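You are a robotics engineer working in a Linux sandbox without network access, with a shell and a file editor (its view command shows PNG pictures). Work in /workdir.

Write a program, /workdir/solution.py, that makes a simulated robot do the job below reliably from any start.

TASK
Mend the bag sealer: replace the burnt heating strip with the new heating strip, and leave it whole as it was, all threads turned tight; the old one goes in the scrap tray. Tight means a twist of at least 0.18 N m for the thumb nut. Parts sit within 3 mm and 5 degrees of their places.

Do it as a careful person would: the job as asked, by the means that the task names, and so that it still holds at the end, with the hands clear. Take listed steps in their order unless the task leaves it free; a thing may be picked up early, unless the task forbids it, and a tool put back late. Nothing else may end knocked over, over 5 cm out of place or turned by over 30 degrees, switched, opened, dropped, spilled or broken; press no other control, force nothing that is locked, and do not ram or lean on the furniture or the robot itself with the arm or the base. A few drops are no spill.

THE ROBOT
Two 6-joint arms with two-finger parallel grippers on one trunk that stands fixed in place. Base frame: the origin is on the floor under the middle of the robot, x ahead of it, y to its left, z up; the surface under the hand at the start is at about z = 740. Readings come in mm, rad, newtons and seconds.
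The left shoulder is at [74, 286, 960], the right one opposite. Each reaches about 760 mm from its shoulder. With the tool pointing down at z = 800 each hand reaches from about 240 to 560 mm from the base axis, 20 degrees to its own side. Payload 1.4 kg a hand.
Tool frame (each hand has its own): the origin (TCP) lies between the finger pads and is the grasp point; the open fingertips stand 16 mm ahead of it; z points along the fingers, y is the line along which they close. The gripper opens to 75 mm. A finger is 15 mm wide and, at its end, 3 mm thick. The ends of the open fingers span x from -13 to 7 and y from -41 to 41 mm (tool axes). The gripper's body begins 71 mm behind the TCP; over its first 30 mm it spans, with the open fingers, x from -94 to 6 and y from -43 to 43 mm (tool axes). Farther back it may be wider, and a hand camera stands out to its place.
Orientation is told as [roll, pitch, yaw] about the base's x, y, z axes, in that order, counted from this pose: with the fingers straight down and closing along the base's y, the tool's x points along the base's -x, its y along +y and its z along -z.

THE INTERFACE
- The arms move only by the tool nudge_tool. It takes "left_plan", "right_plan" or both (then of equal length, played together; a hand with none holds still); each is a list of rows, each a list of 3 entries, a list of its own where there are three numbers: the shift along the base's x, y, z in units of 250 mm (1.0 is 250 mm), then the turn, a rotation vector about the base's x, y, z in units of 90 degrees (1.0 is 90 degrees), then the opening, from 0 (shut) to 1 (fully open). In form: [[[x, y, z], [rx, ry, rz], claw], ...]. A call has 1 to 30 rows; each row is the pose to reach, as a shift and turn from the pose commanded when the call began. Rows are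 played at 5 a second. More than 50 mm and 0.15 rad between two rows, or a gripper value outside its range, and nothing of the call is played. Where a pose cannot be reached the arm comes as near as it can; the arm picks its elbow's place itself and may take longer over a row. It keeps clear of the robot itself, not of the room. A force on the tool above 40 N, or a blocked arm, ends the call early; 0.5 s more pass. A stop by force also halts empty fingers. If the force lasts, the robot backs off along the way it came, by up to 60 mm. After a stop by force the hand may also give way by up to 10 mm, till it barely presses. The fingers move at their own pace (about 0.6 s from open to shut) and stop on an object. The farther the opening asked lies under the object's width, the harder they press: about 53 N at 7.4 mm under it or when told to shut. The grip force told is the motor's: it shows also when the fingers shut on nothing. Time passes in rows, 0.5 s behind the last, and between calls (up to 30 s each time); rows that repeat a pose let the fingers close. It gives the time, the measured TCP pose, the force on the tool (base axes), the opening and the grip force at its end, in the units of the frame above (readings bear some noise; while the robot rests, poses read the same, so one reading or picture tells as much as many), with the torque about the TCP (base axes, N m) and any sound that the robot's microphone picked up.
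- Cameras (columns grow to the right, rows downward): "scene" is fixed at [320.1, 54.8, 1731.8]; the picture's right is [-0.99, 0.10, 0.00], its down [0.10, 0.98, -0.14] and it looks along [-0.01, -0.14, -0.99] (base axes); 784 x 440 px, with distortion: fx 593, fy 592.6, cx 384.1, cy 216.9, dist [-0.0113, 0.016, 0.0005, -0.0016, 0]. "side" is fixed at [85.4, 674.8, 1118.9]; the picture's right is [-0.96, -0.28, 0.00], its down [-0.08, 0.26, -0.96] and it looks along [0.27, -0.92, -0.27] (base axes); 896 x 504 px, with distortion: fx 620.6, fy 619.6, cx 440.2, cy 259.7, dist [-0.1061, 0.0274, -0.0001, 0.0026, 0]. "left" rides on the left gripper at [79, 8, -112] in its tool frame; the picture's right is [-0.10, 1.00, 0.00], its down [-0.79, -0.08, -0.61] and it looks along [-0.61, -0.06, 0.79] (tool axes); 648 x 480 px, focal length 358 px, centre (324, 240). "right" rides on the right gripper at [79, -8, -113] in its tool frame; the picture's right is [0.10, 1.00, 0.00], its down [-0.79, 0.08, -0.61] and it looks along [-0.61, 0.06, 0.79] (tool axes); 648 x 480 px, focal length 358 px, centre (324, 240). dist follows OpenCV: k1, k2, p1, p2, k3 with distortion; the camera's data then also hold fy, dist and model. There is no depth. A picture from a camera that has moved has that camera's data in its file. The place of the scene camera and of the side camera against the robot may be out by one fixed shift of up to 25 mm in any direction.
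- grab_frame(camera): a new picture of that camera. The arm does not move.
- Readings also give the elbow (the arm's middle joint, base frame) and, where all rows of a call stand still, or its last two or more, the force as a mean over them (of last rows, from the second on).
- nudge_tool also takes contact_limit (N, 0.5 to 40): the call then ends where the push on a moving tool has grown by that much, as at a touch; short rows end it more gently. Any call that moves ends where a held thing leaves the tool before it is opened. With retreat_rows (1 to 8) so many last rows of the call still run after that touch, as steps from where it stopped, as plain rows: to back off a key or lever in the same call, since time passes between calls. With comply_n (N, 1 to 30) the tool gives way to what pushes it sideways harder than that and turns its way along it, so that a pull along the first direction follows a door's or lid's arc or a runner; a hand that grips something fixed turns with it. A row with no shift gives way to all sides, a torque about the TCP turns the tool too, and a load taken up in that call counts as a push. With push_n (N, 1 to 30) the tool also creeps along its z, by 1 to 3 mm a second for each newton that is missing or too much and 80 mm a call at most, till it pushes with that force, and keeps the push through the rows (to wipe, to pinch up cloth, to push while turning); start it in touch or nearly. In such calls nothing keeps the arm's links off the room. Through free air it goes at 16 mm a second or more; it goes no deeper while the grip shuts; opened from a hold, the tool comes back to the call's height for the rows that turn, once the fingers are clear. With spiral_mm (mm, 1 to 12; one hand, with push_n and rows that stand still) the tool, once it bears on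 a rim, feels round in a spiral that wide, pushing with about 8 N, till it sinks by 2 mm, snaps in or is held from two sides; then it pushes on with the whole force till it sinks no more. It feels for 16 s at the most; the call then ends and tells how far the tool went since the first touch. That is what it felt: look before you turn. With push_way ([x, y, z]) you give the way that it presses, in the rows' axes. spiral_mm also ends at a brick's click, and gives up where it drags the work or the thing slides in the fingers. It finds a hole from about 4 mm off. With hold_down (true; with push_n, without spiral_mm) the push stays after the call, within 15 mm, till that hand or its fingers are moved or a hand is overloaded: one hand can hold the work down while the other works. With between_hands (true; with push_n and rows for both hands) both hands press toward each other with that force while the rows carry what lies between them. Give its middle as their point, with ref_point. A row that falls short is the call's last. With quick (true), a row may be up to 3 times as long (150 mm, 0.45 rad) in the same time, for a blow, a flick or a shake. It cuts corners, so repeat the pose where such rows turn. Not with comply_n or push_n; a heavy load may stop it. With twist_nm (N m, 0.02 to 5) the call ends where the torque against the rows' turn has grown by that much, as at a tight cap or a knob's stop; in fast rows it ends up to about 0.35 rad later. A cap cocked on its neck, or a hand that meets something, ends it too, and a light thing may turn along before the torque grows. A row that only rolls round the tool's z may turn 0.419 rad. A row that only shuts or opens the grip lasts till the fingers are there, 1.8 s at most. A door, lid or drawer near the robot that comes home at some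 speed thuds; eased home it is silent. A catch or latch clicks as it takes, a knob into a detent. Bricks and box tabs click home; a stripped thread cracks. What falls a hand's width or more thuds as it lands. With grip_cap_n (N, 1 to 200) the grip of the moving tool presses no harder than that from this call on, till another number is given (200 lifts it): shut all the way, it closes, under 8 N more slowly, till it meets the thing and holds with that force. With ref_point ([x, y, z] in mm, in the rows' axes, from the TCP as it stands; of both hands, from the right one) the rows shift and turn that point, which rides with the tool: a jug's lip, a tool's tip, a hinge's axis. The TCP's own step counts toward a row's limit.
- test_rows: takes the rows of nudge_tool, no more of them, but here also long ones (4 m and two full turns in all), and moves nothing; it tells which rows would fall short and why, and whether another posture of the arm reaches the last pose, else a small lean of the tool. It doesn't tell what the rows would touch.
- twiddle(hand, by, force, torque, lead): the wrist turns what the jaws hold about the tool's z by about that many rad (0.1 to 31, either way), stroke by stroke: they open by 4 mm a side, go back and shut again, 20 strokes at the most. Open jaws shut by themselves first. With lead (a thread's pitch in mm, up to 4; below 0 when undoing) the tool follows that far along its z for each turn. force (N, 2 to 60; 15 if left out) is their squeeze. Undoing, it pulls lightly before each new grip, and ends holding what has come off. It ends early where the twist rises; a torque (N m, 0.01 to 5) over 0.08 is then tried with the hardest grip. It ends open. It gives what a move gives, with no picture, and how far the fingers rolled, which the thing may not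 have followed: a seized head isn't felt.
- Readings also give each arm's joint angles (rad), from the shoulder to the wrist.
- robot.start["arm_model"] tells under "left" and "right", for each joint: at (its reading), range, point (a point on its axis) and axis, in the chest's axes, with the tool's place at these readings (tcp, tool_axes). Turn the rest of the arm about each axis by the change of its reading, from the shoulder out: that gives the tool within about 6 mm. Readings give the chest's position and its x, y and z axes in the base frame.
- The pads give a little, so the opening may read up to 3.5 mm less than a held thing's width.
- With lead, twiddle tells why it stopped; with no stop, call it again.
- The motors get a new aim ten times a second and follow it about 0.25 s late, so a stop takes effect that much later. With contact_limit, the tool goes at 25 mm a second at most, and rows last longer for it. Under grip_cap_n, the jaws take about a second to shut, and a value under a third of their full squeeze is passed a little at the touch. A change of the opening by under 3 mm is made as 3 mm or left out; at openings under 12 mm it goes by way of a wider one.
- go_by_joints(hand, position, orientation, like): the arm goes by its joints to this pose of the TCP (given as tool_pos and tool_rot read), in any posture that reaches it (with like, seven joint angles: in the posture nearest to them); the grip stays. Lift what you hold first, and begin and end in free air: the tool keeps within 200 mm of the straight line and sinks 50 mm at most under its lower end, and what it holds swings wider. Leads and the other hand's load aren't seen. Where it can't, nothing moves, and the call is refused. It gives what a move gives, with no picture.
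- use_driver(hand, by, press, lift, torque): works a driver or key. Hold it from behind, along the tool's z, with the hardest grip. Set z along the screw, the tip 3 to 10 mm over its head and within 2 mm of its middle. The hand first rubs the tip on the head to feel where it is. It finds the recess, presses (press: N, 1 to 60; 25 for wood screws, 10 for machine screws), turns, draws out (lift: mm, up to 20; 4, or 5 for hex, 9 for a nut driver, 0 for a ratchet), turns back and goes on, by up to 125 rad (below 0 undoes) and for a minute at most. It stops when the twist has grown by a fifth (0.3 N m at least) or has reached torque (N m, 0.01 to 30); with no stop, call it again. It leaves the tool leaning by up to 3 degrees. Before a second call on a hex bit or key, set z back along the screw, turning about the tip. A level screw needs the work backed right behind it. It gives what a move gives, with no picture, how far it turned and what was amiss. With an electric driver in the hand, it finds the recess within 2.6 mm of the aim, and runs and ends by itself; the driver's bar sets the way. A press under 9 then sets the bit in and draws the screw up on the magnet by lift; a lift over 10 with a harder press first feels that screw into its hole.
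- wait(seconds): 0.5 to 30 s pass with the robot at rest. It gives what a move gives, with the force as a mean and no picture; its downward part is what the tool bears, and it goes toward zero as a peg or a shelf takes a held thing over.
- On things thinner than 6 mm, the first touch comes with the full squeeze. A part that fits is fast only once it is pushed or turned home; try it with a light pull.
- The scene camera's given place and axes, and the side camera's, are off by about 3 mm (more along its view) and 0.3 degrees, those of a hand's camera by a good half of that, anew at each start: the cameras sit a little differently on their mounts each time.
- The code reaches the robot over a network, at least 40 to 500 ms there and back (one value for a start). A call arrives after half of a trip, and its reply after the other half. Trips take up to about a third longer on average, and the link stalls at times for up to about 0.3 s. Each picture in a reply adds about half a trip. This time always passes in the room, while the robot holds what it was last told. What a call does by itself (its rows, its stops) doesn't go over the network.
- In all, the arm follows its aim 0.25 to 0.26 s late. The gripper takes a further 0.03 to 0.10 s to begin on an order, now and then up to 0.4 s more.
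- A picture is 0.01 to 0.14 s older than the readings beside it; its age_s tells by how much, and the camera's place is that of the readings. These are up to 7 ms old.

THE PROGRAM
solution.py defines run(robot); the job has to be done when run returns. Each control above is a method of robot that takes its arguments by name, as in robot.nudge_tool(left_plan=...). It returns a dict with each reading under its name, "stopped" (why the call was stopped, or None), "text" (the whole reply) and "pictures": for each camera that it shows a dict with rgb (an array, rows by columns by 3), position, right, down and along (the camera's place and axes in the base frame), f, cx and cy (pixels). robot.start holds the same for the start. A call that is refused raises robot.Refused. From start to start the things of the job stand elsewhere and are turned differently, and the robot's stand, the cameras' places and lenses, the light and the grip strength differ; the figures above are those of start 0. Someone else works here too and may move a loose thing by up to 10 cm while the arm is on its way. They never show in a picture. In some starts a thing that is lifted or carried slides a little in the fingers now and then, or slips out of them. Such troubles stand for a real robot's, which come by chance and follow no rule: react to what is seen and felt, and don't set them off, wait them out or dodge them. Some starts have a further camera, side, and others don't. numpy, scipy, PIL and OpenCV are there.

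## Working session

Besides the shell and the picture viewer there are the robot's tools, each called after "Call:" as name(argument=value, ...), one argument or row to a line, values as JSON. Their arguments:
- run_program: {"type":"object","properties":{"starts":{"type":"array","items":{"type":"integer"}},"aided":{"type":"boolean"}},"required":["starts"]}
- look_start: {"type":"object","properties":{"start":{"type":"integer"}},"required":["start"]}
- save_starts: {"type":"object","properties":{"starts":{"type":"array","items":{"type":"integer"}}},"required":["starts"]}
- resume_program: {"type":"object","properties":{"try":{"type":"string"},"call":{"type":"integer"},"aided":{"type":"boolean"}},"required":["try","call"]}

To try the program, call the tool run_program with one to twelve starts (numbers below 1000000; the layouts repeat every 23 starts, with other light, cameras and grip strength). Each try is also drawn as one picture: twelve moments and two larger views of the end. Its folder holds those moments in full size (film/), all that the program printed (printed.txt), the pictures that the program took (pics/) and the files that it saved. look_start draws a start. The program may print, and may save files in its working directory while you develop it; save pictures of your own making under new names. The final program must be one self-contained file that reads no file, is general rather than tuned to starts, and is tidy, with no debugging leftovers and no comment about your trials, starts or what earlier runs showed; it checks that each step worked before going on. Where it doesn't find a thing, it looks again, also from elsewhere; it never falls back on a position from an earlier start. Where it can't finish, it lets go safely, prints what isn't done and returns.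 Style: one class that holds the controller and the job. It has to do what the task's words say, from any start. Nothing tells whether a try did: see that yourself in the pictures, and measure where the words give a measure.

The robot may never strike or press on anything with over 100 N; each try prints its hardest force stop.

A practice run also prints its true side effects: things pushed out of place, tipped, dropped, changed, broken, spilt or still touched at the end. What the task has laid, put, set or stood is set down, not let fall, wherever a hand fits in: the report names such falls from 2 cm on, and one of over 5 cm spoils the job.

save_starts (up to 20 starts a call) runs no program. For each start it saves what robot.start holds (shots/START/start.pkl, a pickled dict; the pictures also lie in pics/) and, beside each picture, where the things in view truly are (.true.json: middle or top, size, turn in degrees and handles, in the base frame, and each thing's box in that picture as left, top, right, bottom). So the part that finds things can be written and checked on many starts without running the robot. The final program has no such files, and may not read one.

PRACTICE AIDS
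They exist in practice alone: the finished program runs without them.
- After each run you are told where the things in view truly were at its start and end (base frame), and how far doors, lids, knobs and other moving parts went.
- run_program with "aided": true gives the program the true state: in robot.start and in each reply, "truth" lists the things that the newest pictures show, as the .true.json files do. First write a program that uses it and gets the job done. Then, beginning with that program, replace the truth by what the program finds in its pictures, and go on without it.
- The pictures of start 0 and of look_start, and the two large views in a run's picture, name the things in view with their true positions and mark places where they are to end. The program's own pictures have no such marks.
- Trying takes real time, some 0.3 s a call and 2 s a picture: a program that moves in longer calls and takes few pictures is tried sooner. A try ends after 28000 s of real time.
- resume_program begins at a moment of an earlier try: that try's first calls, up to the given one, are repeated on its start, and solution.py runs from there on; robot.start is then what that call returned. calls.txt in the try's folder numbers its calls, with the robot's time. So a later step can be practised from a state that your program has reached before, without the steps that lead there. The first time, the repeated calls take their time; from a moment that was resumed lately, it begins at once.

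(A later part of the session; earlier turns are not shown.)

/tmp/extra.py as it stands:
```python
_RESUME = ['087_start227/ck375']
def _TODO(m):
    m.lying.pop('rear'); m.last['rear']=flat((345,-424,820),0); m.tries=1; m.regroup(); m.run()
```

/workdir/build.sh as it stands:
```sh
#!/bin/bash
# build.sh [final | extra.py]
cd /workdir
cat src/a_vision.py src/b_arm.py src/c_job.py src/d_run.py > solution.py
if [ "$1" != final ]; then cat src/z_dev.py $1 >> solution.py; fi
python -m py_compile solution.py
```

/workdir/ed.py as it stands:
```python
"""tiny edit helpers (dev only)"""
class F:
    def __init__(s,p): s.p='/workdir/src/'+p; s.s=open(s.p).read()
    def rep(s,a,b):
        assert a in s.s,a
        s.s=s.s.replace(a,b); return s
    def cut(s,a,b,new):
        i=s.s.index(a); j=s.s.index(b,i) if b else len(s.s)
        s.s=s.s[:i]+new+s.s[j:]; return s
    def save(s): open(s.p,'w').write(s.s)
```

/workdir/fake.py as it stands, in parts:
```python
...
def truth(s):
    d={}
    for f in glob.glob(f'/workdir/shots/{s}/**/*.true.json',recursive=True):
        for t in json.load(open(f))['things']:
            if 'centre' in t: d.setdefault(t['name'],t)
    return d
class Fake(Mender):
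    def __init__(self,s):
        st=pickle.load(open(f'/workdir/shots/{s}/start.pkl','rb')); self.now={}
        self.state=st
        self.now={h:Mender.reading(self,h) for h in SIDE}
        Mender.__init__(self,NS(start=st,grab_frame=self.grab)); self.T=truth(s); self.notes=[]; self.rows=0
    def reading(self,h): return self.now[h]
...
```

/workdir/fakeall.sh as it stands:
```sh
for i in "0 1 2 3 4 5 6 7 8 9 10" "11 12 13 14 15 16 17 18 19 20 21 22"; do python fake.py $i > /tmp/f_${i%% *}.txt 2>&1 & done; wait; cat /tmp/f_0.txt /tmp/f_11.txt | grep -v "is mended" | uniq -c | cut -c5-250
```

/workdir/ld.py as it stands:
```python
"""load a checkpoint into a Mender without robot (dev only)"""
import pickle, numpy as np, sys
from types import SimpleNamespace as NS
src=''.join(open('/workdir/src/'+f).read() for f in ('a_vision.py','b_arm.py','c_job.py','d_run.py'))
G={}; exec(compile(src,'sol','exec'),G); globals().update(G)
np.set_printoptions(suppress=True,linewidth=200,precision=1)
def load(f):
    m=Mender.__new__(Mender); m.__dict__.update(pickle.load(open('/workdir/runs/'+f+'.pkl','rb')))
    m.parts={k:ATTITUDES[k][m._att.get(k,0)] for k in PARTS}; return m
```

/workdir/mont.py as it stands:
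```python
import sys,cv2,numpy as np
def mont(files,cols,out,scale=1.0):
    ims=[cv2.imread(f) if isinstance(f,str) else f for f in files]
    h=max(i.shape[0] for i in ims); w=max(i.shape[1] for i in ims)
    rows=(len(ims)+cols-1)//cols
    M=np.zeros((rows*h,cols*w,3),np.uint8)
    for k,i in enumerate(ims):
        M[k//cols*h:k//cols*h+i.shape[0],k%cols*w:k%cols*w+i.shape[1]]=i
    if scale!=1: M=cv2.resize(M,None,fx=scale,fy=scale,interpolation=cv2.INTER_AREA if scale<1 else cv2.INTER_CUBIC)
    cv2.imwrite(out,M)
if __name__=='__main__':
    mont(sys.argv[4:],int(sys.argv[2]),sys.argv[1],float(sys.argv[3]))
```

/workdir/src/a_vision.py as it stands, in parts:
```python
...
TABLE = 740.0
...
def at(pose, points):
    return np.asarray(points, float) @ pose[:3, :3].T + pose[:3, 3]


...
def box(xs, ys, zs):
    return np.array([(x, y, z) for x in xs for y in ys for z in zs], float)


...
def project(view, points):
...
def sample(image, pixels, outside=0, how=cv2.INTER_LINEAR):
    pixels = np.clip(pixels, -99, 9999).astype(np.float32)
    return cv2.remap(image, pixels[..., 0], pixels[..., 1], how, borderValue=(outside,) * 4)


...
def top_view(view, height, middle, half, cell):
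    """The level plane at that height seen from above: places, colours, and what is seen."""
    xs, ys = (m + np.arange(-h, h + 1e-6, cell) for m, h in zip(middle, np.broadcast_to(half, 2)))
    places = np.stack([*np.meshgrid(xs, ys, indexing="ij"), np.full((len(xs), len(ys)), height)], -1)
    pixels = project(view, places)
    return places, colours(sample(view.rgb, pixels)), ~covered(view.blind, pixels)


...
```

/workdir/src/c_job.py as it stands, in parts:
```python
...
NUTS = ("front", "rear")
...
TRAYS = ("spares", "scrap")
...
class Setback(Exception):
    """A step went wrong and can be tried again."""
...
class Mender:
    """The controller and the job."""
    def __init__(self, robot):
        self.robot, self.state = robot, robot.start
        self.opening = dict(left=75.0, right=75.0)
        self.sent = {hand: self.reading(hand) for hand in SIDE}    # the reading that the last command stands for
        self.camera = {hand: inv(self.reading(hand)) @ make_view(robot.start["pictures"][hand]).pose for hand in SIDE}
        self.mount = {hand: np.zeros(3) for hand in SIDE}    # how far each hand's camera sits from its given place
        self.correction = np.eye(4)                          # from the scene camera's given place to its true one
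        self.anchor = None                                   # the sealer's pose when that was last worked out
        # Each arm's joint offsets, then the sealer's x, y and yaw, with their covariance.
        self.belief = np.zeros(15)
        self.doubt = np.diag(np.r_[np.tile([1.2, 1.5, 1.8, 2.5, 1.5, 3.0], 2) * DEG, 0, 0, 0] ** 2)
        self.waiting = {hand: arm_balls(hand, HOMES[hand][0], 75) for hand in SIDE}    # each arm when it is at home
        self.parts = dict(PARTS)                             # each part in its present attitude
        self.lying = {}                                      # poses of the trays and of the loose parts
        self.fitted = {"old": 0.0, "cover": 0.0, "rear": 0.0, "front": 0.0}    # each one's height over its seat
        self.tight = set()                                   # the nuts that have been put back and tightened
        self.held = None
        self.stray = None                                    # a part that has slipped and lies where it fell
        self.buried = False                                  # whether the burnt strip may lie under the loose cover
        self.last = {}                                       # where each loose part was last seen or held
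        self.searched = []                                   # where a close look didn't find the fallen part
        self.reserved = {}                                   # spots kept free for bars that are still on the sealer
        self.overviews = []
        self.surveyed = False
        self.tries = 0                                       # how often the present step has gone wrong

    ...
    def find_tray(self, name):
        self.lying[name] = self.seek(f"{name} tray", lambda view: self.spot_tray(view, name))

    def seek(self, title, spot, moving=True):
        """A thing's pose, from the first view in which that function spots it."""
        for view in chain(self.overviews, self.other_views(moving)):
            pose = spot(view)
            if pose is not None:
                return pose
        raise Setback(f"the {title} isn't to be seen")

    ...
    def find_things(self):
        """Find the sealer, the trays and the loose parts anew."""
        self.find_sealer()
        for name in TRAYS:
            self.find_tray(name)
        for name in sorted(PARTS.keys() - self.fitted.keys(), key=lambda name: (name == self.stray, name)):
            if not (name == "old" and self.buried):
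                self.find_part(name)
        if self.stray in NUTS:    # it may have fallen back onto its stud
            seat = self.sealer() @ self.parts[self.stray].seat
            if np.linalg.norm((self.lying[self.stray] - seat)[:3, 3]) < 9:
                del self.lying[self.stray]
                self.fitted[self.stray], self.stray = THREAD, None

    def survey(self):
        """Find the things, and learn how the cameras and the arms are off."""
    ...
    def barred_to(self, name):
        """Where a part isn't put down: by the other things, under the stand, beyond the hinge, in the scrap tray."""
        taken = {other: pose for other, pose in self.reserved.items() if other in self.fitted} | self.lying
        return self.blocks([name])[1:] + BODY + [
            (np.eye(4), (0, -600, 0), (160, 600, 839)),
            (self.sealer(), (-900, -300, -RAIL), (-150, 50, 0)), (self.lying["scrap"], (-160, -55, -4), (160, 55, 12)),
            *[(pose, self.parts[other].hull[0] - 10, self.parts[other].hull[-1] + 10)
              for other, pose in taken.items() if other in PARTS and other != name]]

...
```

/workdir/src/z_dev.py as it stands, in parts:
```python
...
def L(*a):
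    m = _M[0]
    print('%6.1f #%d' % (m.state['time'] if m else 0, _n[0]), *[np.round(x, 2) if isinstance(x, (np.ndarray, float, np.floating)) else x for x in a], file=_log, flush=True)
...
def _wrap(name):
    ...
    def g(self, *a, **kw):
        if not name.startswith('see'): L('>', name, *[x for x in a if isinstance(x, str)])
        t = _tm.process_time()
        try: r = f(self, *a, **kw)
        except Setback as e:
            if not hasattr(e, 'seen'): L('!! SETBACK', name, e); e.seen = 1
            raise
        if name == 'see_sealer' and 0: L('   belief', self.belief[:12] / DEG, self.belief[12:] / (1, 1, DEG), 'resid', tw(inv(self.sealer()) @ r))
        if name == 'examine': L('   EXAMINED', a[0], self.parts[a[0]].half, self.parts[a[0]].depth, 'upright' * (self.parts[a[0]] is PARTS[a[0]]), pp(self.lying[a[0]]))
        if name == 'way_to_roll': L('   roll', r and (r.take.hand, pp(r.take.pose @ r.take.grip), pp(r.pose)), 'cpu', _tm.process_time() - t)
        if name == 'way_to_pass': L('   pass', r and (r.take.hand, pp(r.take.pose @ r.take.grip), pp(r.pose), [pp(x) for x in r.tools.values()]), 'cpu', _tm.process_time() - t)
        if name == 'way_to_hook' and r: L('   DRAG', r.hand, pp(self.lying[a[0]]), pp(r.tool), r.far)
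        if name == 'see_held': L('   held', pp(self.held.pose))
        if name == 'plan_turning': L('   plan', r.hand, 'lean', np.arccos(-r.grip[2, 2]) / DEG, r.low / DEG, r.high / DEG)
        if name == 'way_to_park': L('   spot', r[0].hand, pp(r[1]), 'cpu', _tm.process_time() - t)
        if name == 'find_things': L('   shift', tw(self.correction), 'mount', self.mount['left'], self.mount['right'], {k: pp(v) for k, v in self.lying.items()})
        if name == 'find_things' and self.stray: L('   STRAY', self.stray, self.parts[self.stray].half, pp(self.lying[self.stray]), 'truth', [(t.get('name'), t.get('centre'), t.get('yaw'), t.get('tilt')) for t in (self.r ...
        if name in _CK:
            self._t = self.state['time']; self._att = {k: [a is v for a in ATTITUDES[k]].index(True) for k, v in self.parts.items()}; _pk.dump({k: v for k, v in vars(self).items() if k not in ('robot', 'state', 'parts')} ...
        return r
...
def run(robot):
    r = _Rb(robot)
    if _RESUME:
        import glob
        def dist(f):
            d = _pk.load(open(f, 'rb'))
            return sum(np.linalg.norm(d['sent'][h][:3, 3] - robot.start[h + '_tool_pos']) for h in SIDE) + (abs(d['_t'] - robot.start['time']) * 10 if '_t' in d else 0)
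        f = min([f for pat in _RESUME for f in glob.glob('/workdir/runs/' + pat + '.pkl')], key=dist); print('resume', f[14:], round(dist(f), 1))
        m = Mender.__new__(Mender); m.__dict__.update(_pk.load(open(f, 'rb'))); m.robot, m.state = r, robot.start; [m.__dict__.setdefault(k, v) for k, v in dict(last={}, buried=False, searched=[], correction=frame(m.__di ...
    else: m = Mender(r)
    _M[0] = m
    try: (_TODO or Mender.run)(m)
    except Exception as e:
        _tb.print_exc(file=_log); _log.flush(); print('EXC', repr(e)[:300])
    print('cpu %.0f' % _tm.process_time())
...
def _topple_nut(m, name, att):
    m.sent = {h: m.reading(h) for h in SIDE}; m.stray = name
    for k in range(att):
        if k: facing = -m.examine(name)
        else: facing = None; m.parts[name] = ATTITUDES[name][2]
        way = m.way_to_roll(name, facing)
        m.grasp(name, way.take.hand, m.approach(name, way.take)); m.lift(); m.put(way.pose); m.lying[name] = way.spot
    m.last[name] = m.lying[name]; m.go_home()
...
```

```bash
cd /workdir && cat > fix12.py <<'E'
from ed import F
f=F('c_job.py')
f.rep('''        self.overviews = []
        self.surveyed = False
''','''        self.edge = None                                     # the x at which the table begins
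        self.overviews = []
        self.surveyed = False
''')
f.rep('''    def seek(self, title, spot, moving=True):''','''    def find_edge(self):
        """The table reaches from under the trays toward the robot, up to a step in brightness that runs along y."""
        nearest = min(at(self.lying[name], box((-160, 160), (-55, 55), (0,)))[:, 0].min() for name in TRAYS)
        view = self.overviews[0]
        places, _, seen = top_view(view, TABLE, (nearest - 70, 0), (70, 350), 5)
        light = np.ma.array(sample(view.rgb, project(view, places)).mean(-1), mask=~seen)
        steps = np.ma.median(abs(light[3:] - light[:-3]) / light[3:], axis=1).filled(1)
        self.edge = places[3:, 0, 0][steps > 0.12].max(initial=0)

    def seek(self, title, spot, moving=True):''')
f.rep('''            self.find_tray(name)
        for name in sorted(''','''            self.find_tray(name)
        if self.edge is None:
            self.find_edge()
        for name in sorted(''')
f.rep('''        """Where a part isn't put down: by the other things, under the stand, beyond the hinge, in the scrap tray."""
''','''        """Where a part isn't put down: by other things or the table's edge, beyond the hinge, in the scrap tray."""
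''')
f.rep('''            (np.eye(4), (0, -600, 0), (160, 600, 839)),
''','''            (np.eye(4), (0, -900, 0), (max(160, self.edge + (30 if name in NUTS else -10)), 900, 839)),
''')
f.save()
E
python3 fix12.py; cat x_ready.py; cat > x_survey.py <<'E'
def _TODO(m):
    m.survey(); print('edge', m.edge, 'trays', [round(at(m.lying[n], box((-160, 160), (-55, 55), (0,)))[:, 0].min()) for n in TRAYS])
E
./build.sh x_survey.py; python3 -c "print([69000+l+23*k for k,l in enumerate((1,6,8,10,14,17,20,20,14,13,3,20))], 69000%23)"
```

```text
_steps = Mender.steps_left
Mender.steps_left = lambda self: [s for s in _steps(self) if s[0].startswith(('find the', 'lay the new', 'pick up'))]
[69001, 69029, 69054, 69079, 69106, 69132, 69158, 69181, 69198, 69220, 69233, 69273] 0
```

Call:
run_program(
  starts=[69001,69029,69054,69079,69106,69132,69158,69181,69198,69273],
)

```text
start 69001: the program ran to its end; ended at 38 s after 22 calls; force stops 0; side effects: none; picture: runs/090_start69001/film.png
truly, at the start (base frame, mm): bag sealer middle [468.0, -74.0, 803.0], turned -99.0 degrees; new heating strip middle [283.0, -43.0, 748.0], turned 107.0 degrees; strip cover middle [476.0, -47.0, 823.0], turned -99.0 degrees; thumb nut middle [493.0, 60.0, 836.0], turned -99.0 degrees; thumb nut middle [460.0, -153.0, 836.0], turned -99.0 degrees; scrap tray top [383.0, 281.0, 744.0], turned -174.0 degrees; sealer arm middle [431.0, -345.0, 958.0], turned to 140.0 degrees (shut 0.0, open 140.0); spares tray middle [295.0, -78.0, 748.0], turned -86.0 degrees; scrap tray middle [383.0, 281.0, 748.0], turned -174.0 degrees
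truly, at the end (base frame, mm): bag sealer middle [468.0, -74.0, 803.0], turned -99.0 degrees; new heating strip middle [283.0, -43.0, 748.0], turned 107.0 degrees; strip cover middle [476.0, -47.0, 823.0], turned -99.0 degrees; thumb nut middle [493.0, 60.0, 836.0], turned -99.0 degrees; thumb nut middle [460.0, -153.0, 836.0], turned -99.0 degrees; scrap tray top [383.0, 281.0, 744.0], turned -174.0 degrees; sealer arm middle [431.0, -345.0, 958.0], turned to 140.0 degrees (shut 0.0, open 140.0); scrap tray middle [383.0, 281.0, 748.0], turned -174.0 degrees; spares tray middle [295.0, -78.0, 748.0], turned -86.0 degrees
truly, parts that move: sealer arm turns from 0 (shut) to 140 (open) degrees: 140 at the start, 140 to 140 on the way, 140 at the end
edge 204.12743126135533 trays [226, 219]
cpu 11

start 69029: the program ran to its end; ended at 42 s after 22 calls; force stops 0; side effects: none; picture: runs/090_start69029/film.png
truly, at the start (base frame, mm): bag sealer middle [460.0, -120.0, 803.0], turned -104.0 degrees; new heating strip middle [254.0, -145.0, 748.0], turned 95.0 degrees; strip cover middle [471.0, -94.0, 823.0], turned -104.0 degrees; thumb nut middle [497.0, 11.0, 836.0], turned -104.0 degrees; thumb nut middle [445.0, -199.0, 836.0], turned -104.0 degrees; scrap tray top [438.0, 143.0, 744.0], turned -180.0 degrees; sealer arm middle [398.0, -387.0, 958.0], turned to 140.0 degrees (shut 0.0, open 140.0); spares tray middle [281.0, -122.0, 748.0], turned -84.0 degrees; scrap tray middle [438.0, 143.0, 748.0], turned -180.0 degrees
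truly, at the end (base frame, mm): bag sealer middle [460.0, -120.0, 803.0], turned -104.0 degrees; new heating strip middle [254.0, -145.0, 748.0], turned 95.0 degrees; strip cover middle [471.0, -94.0, 823.0], turned -104.0 degrees; thumb nut middle [497.0, 11.0, 836.0], turned -104.0 degrees; thumb nut middle [445.0, -199.0, 836.0], turned -104.0 degrees; scrap tray top [438.0, 143.0, 744.0], turned -180.0 degrees; sealer arm middle [398.0, -387.0, 958.0], turned to 140.0 degrees (shut 0.0, open 140.0); spares tray middle [281.0, -122.0, 748.0], turned -84.0 degrees; scrap tray middle [438.0, 143.0, 748.0], turned -180.0 degrees
truly, parts that move: sealer arm turns from 0 (shut) to 140 (open) degrees: 140 at the start, 140 to 140 on the way, 140 at the end
edge 209.97294143664962 trays [210, 280]
cpu 11

start 69054: the program ran to its end; ended at 36 s after 22 calls; force stops 0; side effects: none; picture: runs/090_start69054/film.png
truly, at the start (base frame, mm): bag sealer middle [466.0, -63.0, 803.0], turned -75.0 degrees; new heating strip middle [288.0, -2.0, 748.0], turned -88.0 degrees; strip cover middle [462.0, -34.0, 823.0], turned -75.0 degrees; thumb nut middle [435.0, 70.0, 836.0], turned -75.0 degrees; thumb nut middle [490.0, -139.0, 836.0], turned -75.0 degrees; burnt heating strip middle [462.0, -34.0, 821.0], turned -75.0 degrees; scrap tray top [383.0, 276.0, 744.0], turned -176.0 degrees; spares tray middle [284.0, -27.0, 748.0], turned -97.0 degrees; sealer arm middle [539.0, -327.0, 958.0], turned to 140.0 degrees (shut 0.0, open 140.0); scrap tray middle [383.0, 276.0, 748.0], turned -176.0 degrees; bag sealer leaflet middle [728.0, -60.0, 873.0], turned -84.0 degrees
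truly, at the end (base frame, mm): bag sealer middle [466.0, -63.0, 803.0], turned -75.0 degrees; new heating strip middle [288.0, -2.0, 748.0], turned -88.0 degrees; strip cover middle [462.0, -34.0, 823.0], turned -75.0 degrees; thumb nut middle [435.0, 70.0, 836.0], turned -75.0 degrees; thumb nut middle [490.0, -139.0, 836.0], turned -75.0 degrees; burnt heating strip middle [462.0, -34.0, 821.0], turned -75.0 degrees; scrap tray top [383.0, 276.0, 744.0], turned -176.0 degrees; scrap tray middle [383.0, 276.0, 748.0], turned -176.0 degrees; sealer arm middle [539.0, -327.0, 958.0], turned to 140.0 degrees (shut 0.0, open 140.0); spares tray middle [284.0, -27.0, 748.0], turned -97.0 degrees
truly, parts that move: sealer arm turns from 0 (shut) to 140 (open) degrees: 140 at the start, 140 to 140 on the way, 140 at the end
edge 184.12743126135533 trays [214, 199]
cpu 11

start 69079: the program ran to its end; ended at 35 s after 22 calls; force stops 0; side effects: none; picture: runs/090_start69079/film.png
truly, at the start (base frame, mm): bag sealer middle [485.0, -179.0, 803.0], turned -87.0 degrees; new heating strip middle [308.0, -178.0, 748.0], turned 107.0 degrees; strip cover middle [488.0, -151.0, 823.0], turned -87.0 degrees; thumb nut middle [482.0, -43.0, 836.0], turned -87.0 degrees; thumb nut middle [493.0, -259.0, 836.0], turned -87.0 degrees; burnt heating strip middle [488.0, -151.0, 821.0], turned -87.0 degrees; scrap tray top [379.0, 182.0, 744.0], turned 171.0 degrees; spares tray middle [306.0, -146.0, 748.0], turned -93.0 degrees; sealer arm middle [502.0, -453.0, 958.0], turned to 140.0 degrees (shut 0.0, open 140.0); scrap tray middle [379.0, 182.0, 748.0], turned 171.0 degrees
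truly, at the end (base frame, mm): bag sealer middle [485.0, -179.0, 803.0], turned -87.0 degrees; new heating strip middle [308.0, -178.0, 748.0], turned 107.0 degrees; strip cover middle [488.0, -151.0, 823.0], turned -87.0 degrees; thumb nut middle [482.0, -43.0, 836.0], turned -87.0 degrees; thumb nut middle [493.0, -259.0, 836.0], turned -87.0 degrees; burnt heating strip middle [488.0, -151.0, 821.0], turned -87.0 degrees; scrap tray top [379.0, 182.0, 744.0], turned 171.0 degrees; sealer arm middle [502.0, -453.0, 958.0], turned to 140.0 degrees (shut 0.0, open 140.0); spares tray middle [306.0, -146.0, 748.0], turned -93.0 degrees; scrap tray middle [379.0, 182.0, 748.0], turned 171.0 degrees
truly, parts that move: sealer arm turns from 0 (shut) to 140 (open) degrees: 140 at the start, 140 to 140 on the way, 140 at the end
edge 203.88010974636555 trays [238, 209]
cpu 10

start 69106: the program ran to its end; ended at 35 s after 22 calls; force stops 0; side effects: none; picture: runs/090_start69106/film.png
truly, at the start (base frame, mm): bag sealer middle [502.0, -123.0, 803.0], turned -110.0 degrees; new heating strip middle [325.0, -65.0, 748.0], turned -87.0 degrees; strip cover middle [516.0, -98.0, 823.0], turned -110.0 degrees; thumb nut middle [553.0, 3.0, 836.0], turned -110.0 degrees; thumb nut middle [478.0, -199.0, 836.0], turned -110.0 degrees; scrap tray top [406.0, 271.0, 744.0], turned 169.0 degrees; sealer arm middle [411.0, -382.0, 958.0], turned to 140.0 degrees (shut 0.0, open 140.0); spares tray middle [320.0, -65.0, 748.0], turned -87.0 degrees; scrap tray middle [406.0, 271.0, 748.0], turned 169.0 degrees
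truly, at the end (base frame, mm): bag sealer middle [502.0, -123.0, 803.0], turned -110.0 degrees; new heating strip middle [325.0, -65.0, 748.0], turned -87.0 degrees; strip cover middle [516.0, -98.0, 823.0], turned -110.0 degrees; thumb nut middle [553.0, 3.0, 836.0], turned -110.0 degrees; thumb nut middle [478.0, -199.0, 836.0], turned -110.0 degrees; scrap tray top [406.0, 271.0, 744.0], turned 169.0 degrees; sealer arm middle [411.0, -382.0, 958.0], turned to 140.0 degrees (shut 0.0, open 140.0); scrap tray middle [406.0, 271.0, 748.0], turned 169.0 degrees; spares tray middle [320.0, -65.0, 748.0], turned -87.0 degrees
truly, parts that move: sealer arm turns from 0 (shut) to 140 (open) degrees: 140 at the start, 140 to 140 on the way, 140 at the end
edge 209.06124088761433 trays [263, 244]
cpu 11

start 69132: the program ran to its end; ended at 32 s after 22 calls; force stops 0; side effects: none; picture: runs/090_start69132/film.png
truly, at the start (base frame, mm): bag sealer middle [445.0, -23.0, 803.0], turned -84.0 degrees; new heating strip middle [267.0, -30.0, 748.0], turned 94.0 degrees; strip cover middle [445.0, 6.0, 823.0], turned -84.0 degrees; thumb nut middle [433.0, 113.0, 836.0], turned -84.0 degrees; thumb nut middle [457.0, -102.0, 836.0], turned -84.0 degrees; burnt heating strip middle [445.0, 6.0, 821.0], turned -84.0 degrees; scrap tray top [460.0, 255.0, 744.0], turned 172.0 degrees; sealer arm middle [479.0, -295.0, 958.0], turned to 140.0 degrees (shut 0.0, open 140.0); spares tray middle [298.0, 2.0, 748.0], turned -90.0 degrees; scrap tray middle [460.0, 255.0, 748.0], turned 172.0 degrees
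truly, at the end (base frame, mm): bag sealer middle [445.0, -23.0, 803.0], turned -84.0 degrees; new heating strip middle [267.0, -30.0, 748.0], turned 94.0 degrees; strip cover middle [445.0, 6.0, 823.0], turned -84.0 degrees; thumb nut middle [433.0, 113.0, 836.0], turned -84.0 degrees; thumb nut middle [457.0, -102.0, 836.0], turned -84.0 degrees; burnt heating strip middle [445.0, 6.0, 821.0], turned -84.0 degrees; scrap tray top [460.0, 255.0, 744.0], turned 172.0 degrees; sealer arm middle [479.0, -295.0, 958.0], turned to 140.0 degrees (shut 0.0, open 140.0); scrap tray middle [460.0, 255.0, 748.0], turned 172.0 degrees; spares tray middle [298.0, 2.0, 748.0], turned -90.0 degrees
truly, parts that move: sealer arm turns from 0 (shut) to 140 (open) degrees: 140 at the start, 140 to 140 on the way, 140 at the end
edge 213.0 trays [253, 302]
cpu 11

start 69158: the program ran to its end; ended at 33 s after 22 calls; force stops 0; side effects: none; picture: runs/090_start69158/film.png
truly, at the start (base frame, mm): bag sealer middle [531.0, -188.0, 803.0], turned -92.0 degrees; new heating strip middle [345.0, -244.0, 748.0], turned 82.0 degrees; strip cover middle [536.0, -160.0, 823.0], turned -92.0 degrees; thumb nut middle [540.0, -52.0, 836.0], turned -92.0 degrees; thumb nut middle [532.0, -268.0, 836.0], turned -92.0 degrees; burnt heating strip middle [536.0, -160.0, 821.0], turned -92.0 degrees; scrap tray top [433.0, 180.0, 744.0], turned 162.0 degrees; spares tray middle [350.0, -227.0, 748.0], turned -102.0 degrees; sealer arm middle [525.0, -462.0, 958.0], turned to 140.0 degrees (shut 0.0, open 140.0); scrap tray middle [433.0, 180.0, 748.0], turned 162.0 degrees
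truly, at the end (base frame, mm): bag sealer middle [531.0, -188.0, 803.0], turned -92.0 degrees; new heating strip middle [345.0, -244.0, 748.0], turned 82.0 degrees; strip cover middle [536.0, -160.0, 823.0], turned -92.0 degrees; thumb nut middle [540.0, -52.0, 836.0], turned -92.0 degrees; thumb nut middle [532.0, -268.0, 836.0], turned -92.0 degrees; burnt heating strip middle [536.0, -160.0, 821.0], turned -92.0 degrees; scrap tray top [433.0, 180.0, 744.0], turned 162.0 degrees; spares tray middle [350.0, -227.0, 748.0], turned -102.0 degrees; sealer arm middle [525.0, -462.0, 958.0], turned to 140.0 degrees (shut 0.0, open 140.0); scrap tray middle [433.0, 180.0, 748.0], turned 162.0 degrees
truly, parts that move: sealer arm turns from 0 (shut) to 140 (open) degrees: 140 at the start, 140 to 140 on the way, 140 at the end
edge 260.9360114287992 trays [261, 267]
cpu 11

start 69181: the program ran to its end; ended at 31 s after 22 calls; force stops 0; side effects: none; picture: runs/090_start69181/film.png
truly, at the start (base frame, mm): bag sealer middle [531.0, -188.0, 803.0], turned -92.0 degrees; new heating strip middle [346.0, -244.0, 748.0], turned 82.0 degrees; strip cover middle [536.0, -160.0, 823.0], turned -92.0 degrees; thumb nut middle [540.0, -52.0, 836.0], turned -92.0 degrees; thumb nut middle [532.0, -268.0, 836.0], turned -92.0 degrees; burnt heating strip middle [536.0, -160.0, 821.0], turned -92.0 degrees; scrap tray top [433.0, 180.0, 744.0], turned 162.0 degrees; spares tray middle [350.0, -227.0, 748.0], turned -102.0 degrees; sealer arm middle [525.0, -462.0, 958.0], turned to 140.0 degrees (shut 0.0, open 140.0); scrap tray middle [433.0, 180.0, 748.0], turned 162.0 degrees
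truly, at the end (base frame, mm): bag sealer middle [531.0, -188.0, 803.0], turned -92.0 degrees; new heating strip middle [346.0, -244.0, 748.0], turned 82.0 degrees; strip cover middle [536.0, -160.0, 823.0], turned -92.0 degrees; thumb nut middle [540.0, -52.0, 836.0], turned -92.0 degrees; thumb nut middle [532.0, -268.0, 836.0], turned -92.0 degrees; burnt heating strip middle [536.0, -160.0, 821.0], turned -92.0 degrees; scrap tray top [433.0, 180.0, 744.0], turned 162.0 degrees; spares tray middle [350.0, -227.0, 748.0], turned -102.0 degrees; sealer arm middle [525.0, -462.0, 958.0], turned to 140.0 degrees (shut 0.0, open 140.0); scrap tray middle [433.0, 180.0, 748.0], turned 162.0 degrees
truly, parts that move: sealer arm turns from 0 (shut) to 140 (open) degrees: 140 at the start, 140 to 140 on the way, 140 at the end
edge 255.9360114287992 trays [261, 271]
cpu 11

start 69198: the program ran to its end; ended at 37 s after 22 calls; force stops 0; side effects: none; picture: runs/090_start69198/film.png
truly, at the start (base frame, mm): bag sealer middle [502.0, -123.0, 803.0], turned -110.0 degrees; new heating strip middle [325.0, -65.0, 748.0], turned -87.0 degrees; strip cover middle [516.0, -98.0, 823.0], turned -110.0 degrees; thumb nut middle [553.0, 3.0, 836.0], turned -110.0 degrees; thumb nut middle [478.0, -199.0, 836.0], turned -110.0 degrees; scrap tray top [406.0, 271.0, 744.0], turned 169.0 degrees; sealer arm middle [411.0, -382.0, 958.0], turned to 140.0 degrees (shut 0.0, open 140.0); scrap tray middle [406.0, 271.0, 748.0], turned 169.0 degrees; spares tray middle [320.0, -65.0, 748.0], turned -87.0 degrees
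truly, at the end (base frame, mm): bag sealer middle [502.0, -123.0, 803.0], turned -110.0 degrees; new heating strip middle [325.0, -65.0, 748.0], turned -87.0 degrees; strip cover middle [516.0, -98.0, 823.0], turned -110.0 degrees; thumb nut middle [553.0, 3.0, 836.0], turned -110.0 degrees; thumb nut middle [478.0, -199.0, 836.0], turned -110.0 degrees; scrap tray top [406.0, 271.0, 744.0], turned 169.0 degrees; sealer arm middle [411.0, -382.0, 958.0], turned to 140.0 degrees (shut 0.0, open 140.0); scrap tray middle [406.0, 271.0, 748.0], turned 169.0 degrees; spares tray middle [320.0, -65.0, 748.0], turned -87.0 degrees
truly, parts that move: sealer arm turns from 0 (shut) to 140 (open) degrees: 140 at the start, 140 to 140 on the way, 140 at the end
edge 210.06124088761433 trays [258, 240]
cpu 11

start 69273: the program ran to its end; ended at 42 s after 22 calls; force stops 0; side effects: none; picture: runs/090_start69273/film.png
truly, at the start (base frame, mm): bag sealer middle [531.0, -188.0, 803.0], turned -92.0 degrees; new heating strip middle [345.0, -244.0, 748.0], turned 82.0 degrees; strip cover middle [536.0, -160.0, 823.0], turned -92.0 degrees; thumb nut middle [540.0, -52.0, 836.0], turned -92.0 degrees; thumb nut middle [532.0, -268.0, 836.0], turned -92.0 degrees; scrap tray top [433.0, 180.0, 744.0], turned 162.0 degrees; spares tray middle [350.0, -227.0, 748.0], turned -102.0 degrees; sealer arm middle [525.0, -462.0, 958.0], turned to 140.0 degrees (shut 0.0, open 140.0); scrap tray middle [433.0, 180.0, 748.0], turned 162.0 degrees
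truly, at the end (base frame, mm): bag sealer middle [531.0, -188.0, 803.0], turned -92.0 degrees; new heating strip middle [345.0, -244.0, 748.0], turned 82.0 degrees; strip cover middle [536.0, -160.0, 823.0], turned -92.0 degrees; thumb nut middle [540.0, -52.0, 836.0], turned -92.0 degrees; thumb nut middle [532.0, -268.0, 836.0], turned -92.0 degrees; scrap tray top [433.0, 180.0, 744.0], turned 162.0 degrees; spares tray middle [350.0, -227.0, 748.0], turned -102.0 degrees; sealer arm middle [525.0, -462.0, 958.0], turned to 140.0 degrees (shut 0.0, open 140.0); scrap tray middle [433.0, 180.0, 748.0], turned 162.0 degrees
truly, parts that move: sealer arm turns from 0 (shut) to 140 (open) degrees: 140 at the start, 140 to 140 on the way, 140 at the end
edge 250.9360114287992 trays [261, 263]
cpu 11
```

```bash
cd /workdir && cat > t61.py <<'E'
from ld import *
from mont import mont
import glob
ims=[]
for f in sorted(glob.glob('runs/090_*/ck22.pkl'))+sorted(glob.glob('runs/087_*/ck2[0-4].pkl')):
    m=load(f[5:-4]); v=m.overviews[0]; m.find_edge()
    places,maps,seen=top_view(v,TABLE,(210,0),(100,450),2)
    px=project(v,places).astype(np.float32)
    im=cv2.remap(np.clip(v.rgb[...,::-1]*1.1,0,255).astype('u1'),px[...,0],px[...,1],cv2.INTER_LINEAR)
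    i=np.argmin(abs(places[:,0,0]-(m.edge-10))); im[i,::4]=(0,0,255)
    s=int(f.split('start')[1].split('/')[0])
    cv2.putText(im,'L%d %.0f'%(s%23,m.edge-10),(3,95),0,0.5,(0,255,255),2); im[-2:]=0
    ims.append(im)
mont(ims,3,'v/a.png')
E
python3 t61.py
```

```text
(no output)
```

View /workdir/v/a.png

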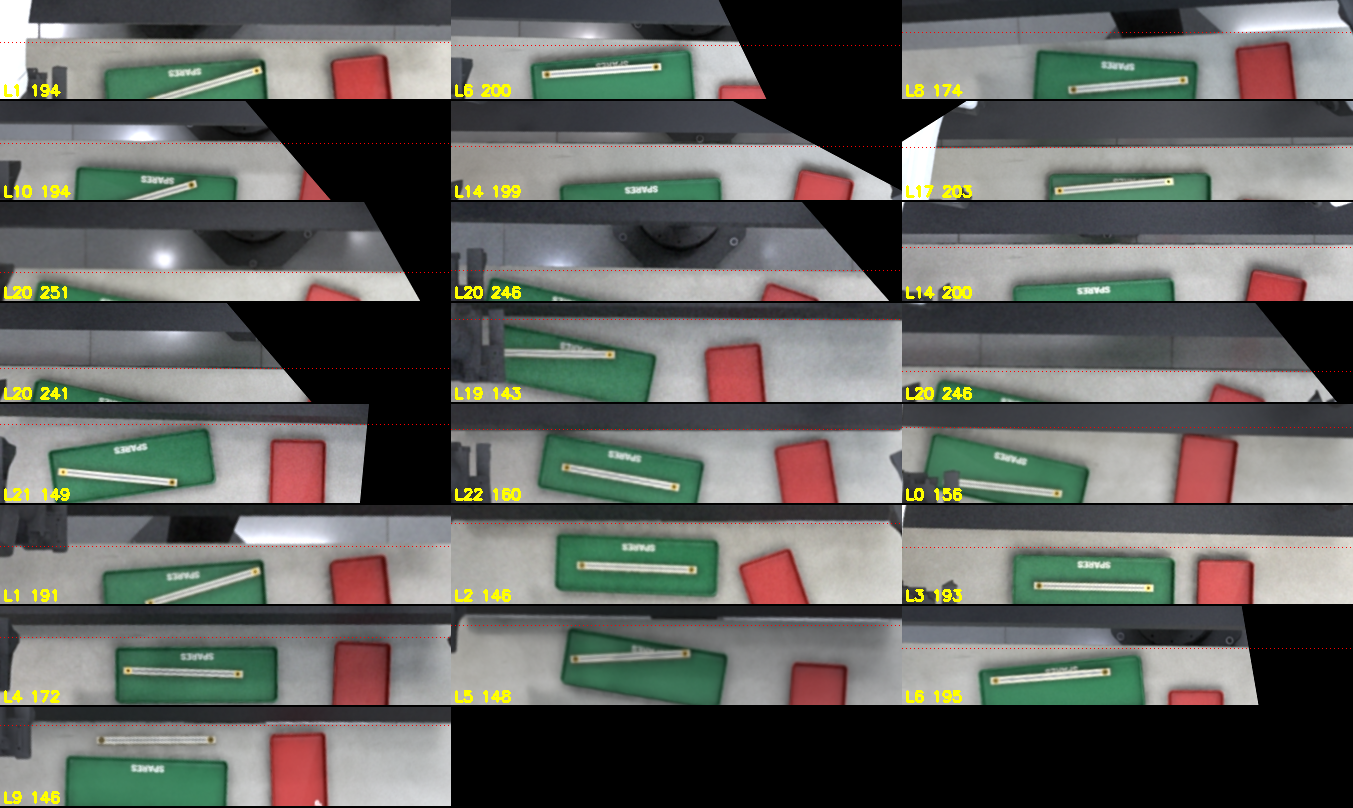

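```bash
cd /workdir && cat > fix13.py <<'E'
from ed import F
f=F('c_job.py')
f.rep('''self.edge = places[3:, 0, 0][steps > 0.12].max(initial=0)''','''self.edge = places[1:-2, 0, 0][steps > 0.12].max(initial=160)''')
f.rep('''(max(160, self.edge + (30 if name in NUTS else -10)), 900, 839)),''','''(self.edge + 30 * (name in NUTS), 900, 839)),''')
f.save()
s=open('fake.py').read()
s=s.replace("self.T=truth(s);","self.T=truth(s); self.edge={1:194,6:200,8:190,10:194,14:200,17:203,20:251,3:193,4:172}.get(s%23,160);")
open('fake.py','w').write(s)
s=open('src/z_dev.py').read()
s=s.replace("dict(last={}, buried=False,","dict(edge=None, last={}, buried=False,")
s=s.replace("if name == 'find_things': L('   shift',","if name == 'find_things': L('   edge', self.edge, 'shift',")
open('src/z_dev.py','w').write(s)
E
python3 fix13.py; bash fakeall.sh > /tmp/after.txt 2>&1; diff <(sed 's/ t[0-9]* cpu.*//' /tmp/before.txt) <(sed 's/ t[0-9]* cpu.*//' /tmp/after.txt) | cut -c1-230; awk 'length>120' src/[a-d]*.py; cat mc2.py | head -50; cat mc2all.sh
```

```text
7c7
<   1 6 ok ->(375,40) ->(375,-50) cover:r0 ->(240,190) old:r0 ->(300,-125) old:l0 ->(438,143) new:r0 cover:r0 front:l25 rear:r0
---
>   1 6 ok ->(375,40) ->(375,-50) cover:r0 ->(255,-440) old:r0 ->(300,-125) old:l0 ->(438,143) new:r0 cover:r0 front:l25 rear:r0
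15c15
<   1 14 ok ->(375,145) ->(315,-275) cover:r0 ->(225,-215) old:r0 ->(450,25) old:l0 ->(406,271) new:r0 cover:r0 front:l35 rear:r0
---
>   1 14 ok ->(375,145) ->(405,55) cover:r0 ->(270,-395) old:r0 ->(465,40) old:l0 ->(406,271) new:r0 cover:r0 front:l35 rear:r0
18c18
<   1 17 ok ->(420,370) ->(315,-200) cover:r0 ->(285,-290) old:l0 ->(461,255) new:r0 cover:r0 front:l15 rear:r10
---
>   1 17 ok ->(420,370) ->(300,-200) cover:r0 ->(330,-320) old:l0 ->(461,255) new:r0 cover:r0 front:l15 rear:r10
21c21
<   1 20 ok ->(390,85) ->(300,-440) cover:r0 ->(240,-200) old:r0 ->(405,10) old:l0 ->(433,180) new:r0 cover:r0 front:r30 rear:r15
---
>   1 20 ok ->(390,85) ->(420,-320) cover:r0 ->(360,-515) old:r0 ->(405,10) old:l0 ->(433,180) new:r0 cover:r0 front:r30 rear:r15
"""Monte Carlo with routes: displace the thing that is about to be fetched and run that step (dev only)
usage: mc2.py N names layouts..."""
import sys, copy, io, contextlib
import fake
from fake import *
N=int(sys.argv[1]); NAMES=sys.argv[2].split(','); res={}
def clone(m):
    c=copy.copy(m)
    for k,v in vars(m).items():
        if isinstance(v,(dict,list,set,np.ndarray)) and k not in('overviews',): setattr(c,k,copy.copy(v))
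    c.robot=NS(start=m.robot.start,grab_frame=c.grab); c.inner=True; c.notes=[]; c.minroom=99
    return c
class MC(Fake):
    inner=False
    def route(self,hand,start,goal,opening,held):
        r=Fake.route(self,hand,start,goal,opening,held)
        if r and self.inner and sys._getframe(1).f_code.co_name=='travel':
            b=self.blocks([held.name] if held else [],True)
            self.minroom=min([self.minroom]+[self.room(hand,p,opening,b) for p in r if min(np.linalg.norm((p-e)[:3,3]) for e in (start,goal))>45])
        return r
    def fetch(self,name,ends):
        if name in self.lying and name in NAMES and not self.inner:
            rng=np.random.default_rng(self.s*10+1000+list(PARTS).index(name))
            keep=self.lying[name]; th=self.parts[name]; n=0
            for _ in range(N*30):
                a=rng.uniform(0,6.283); d=rng.uniform(30,100)
                p=flat(keep[:3,3]+d*np.array([np.cos(a),np.sin(a),0]),yaw_of(keep)+rng.uniform(-25,25)*DEG)
                p[2,3]=self.floor_at(p[:3,3])+th.depth
                b=th.balls.copy(); b[:,:3]=at(p,b[:,:3])
                if gap(b,self.blocks([name])[1:])<3 or b[:,0].min()<185 or b[:,0].max()>610: continue
                c=clone(self); c.lying[name]=p; n+=1; t=time.process_time(); why=[]
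                for c.tries in range(1,9):
                    try:
                        c.regroup()
                        (c.screw_on if name in NUTS else c.install)(name); break
                    except Setback as e: why.append(str(e))
                r='FAIL' if len(why)==8 else 'retry' if why else 'ok'
                res.setdefault(name,[]).append((r,c.minroom,time.process_time()-t))
                if r!='ok' or c.minroom<8: print(' ',r,self.s,name,keep[:2,3].round(),'->',p[:2,3].round(),round(yaw_of(p)/DEG),'in sealer',at(inv(self.sealer()),p[:3,3])[:2].round(),'room %.0f'%c.minroom,len(why),why[:1],' '.join(c.notes[:6]),'cpu%.0f'%(time.process_time()-t),flush=True)
                if r!='ok': 
                    d=clone(self); d.lying[name]=p; d.robot=None; pickle.dump(vars(d)|{'parts':None},open('/tmp/mc_%d_%s_%d.pkl'%(self.s,name,n),'wb'))
                if n>=N: break
        return Fake.fetch(self,name,ends)
    def other_views(self,moving): return []
for s in map(int,sys.argv[3:]):
    m=MC(s); m.s=s; m.run()
for k,v in res.items(): print('SUM',k,len(v),sum(x[0]=='retry' for x in v),sum(x[0]=='FAIL' for x in v),sum(x[1]<8 for x in v),sum(x[2] for x in v))
export OMP_NUM_THREADS=1 OPENBLAS_NUM_THREADS=1
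rm -f /tmp/mc_*.pkl
for i in "0 1 2 3 4 5 6 7 8 9 10" "11 12 13 14 15 16 17 18 19 20 21 22"; do python mc2.py $1 $2 $i > /tmp/m_${i%% *}.txt 2>&1 & done; wait
cat /tmp/m_0.txt /tmp/m_11.txt > /tmp/mc.txt
awk '/^SUM/{n[$2]+=$3;p[$2]+=$4;f[$2]+=$5;t[$2]+=$6;c[$2]+=$7}END{for(k in n)print k,n[k],"retry",p[k],"FAIL",f[k],"tight",t[k],"cpu",c[k]}' /tmp/mc.txt; grep -i "error" /tmp/mc.txt | head
```

```bash
cd /workdir && cat > x_topple.py <<'E'
_steps = Mender.steps_left; _todo = None
def _do_topple(m):
    name, att = _todo.pop(); L('=== CASE', name, att); print('topple', name, att, 'at', round(m.state['time']))
    try: _topple_nut(m, name, att)
    except (Setback, AttributeError) as e: print('toppling failed', e)
    L('=== TOPPLED'); m.stray = name
    if not m.held: m.lying.pop(name, None)
    raise Setback('TOPPLED at %.0f' % m.state['time'])
def _steps2(m):
    global _todo
    if _todo is None:
        k = int(abs(m.robot.start['left_tool_pos'][0] * 10 + m.robot.start['right_force'][1] * 10))
        _todo = [[('rear', 2)], [('rear', 1), ('front', 2)], [('front', 1), ('rear', 2)]][k % 3]
    s = _steps(m)
    if _todo and not m.stray and s and s[0][0].startswith('screw the front') and all(n in m.lying for n in NUTS):
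        return [('topple', lambda: _do_topple(m))] + s
    return s
Mender.steps_left = _steps2
E
./build.sh x_topple.py; python3 -c "print([70000-70000%23+l+23*k for k,l in enumerate((20,20,20,14,14,14,6,6,17,10,8,1))])"
```

```text
[70009, 70032, 70055, 70072, 70095, 70118, 70133, 70156, 70190, 70206, 70227, 70243]
```

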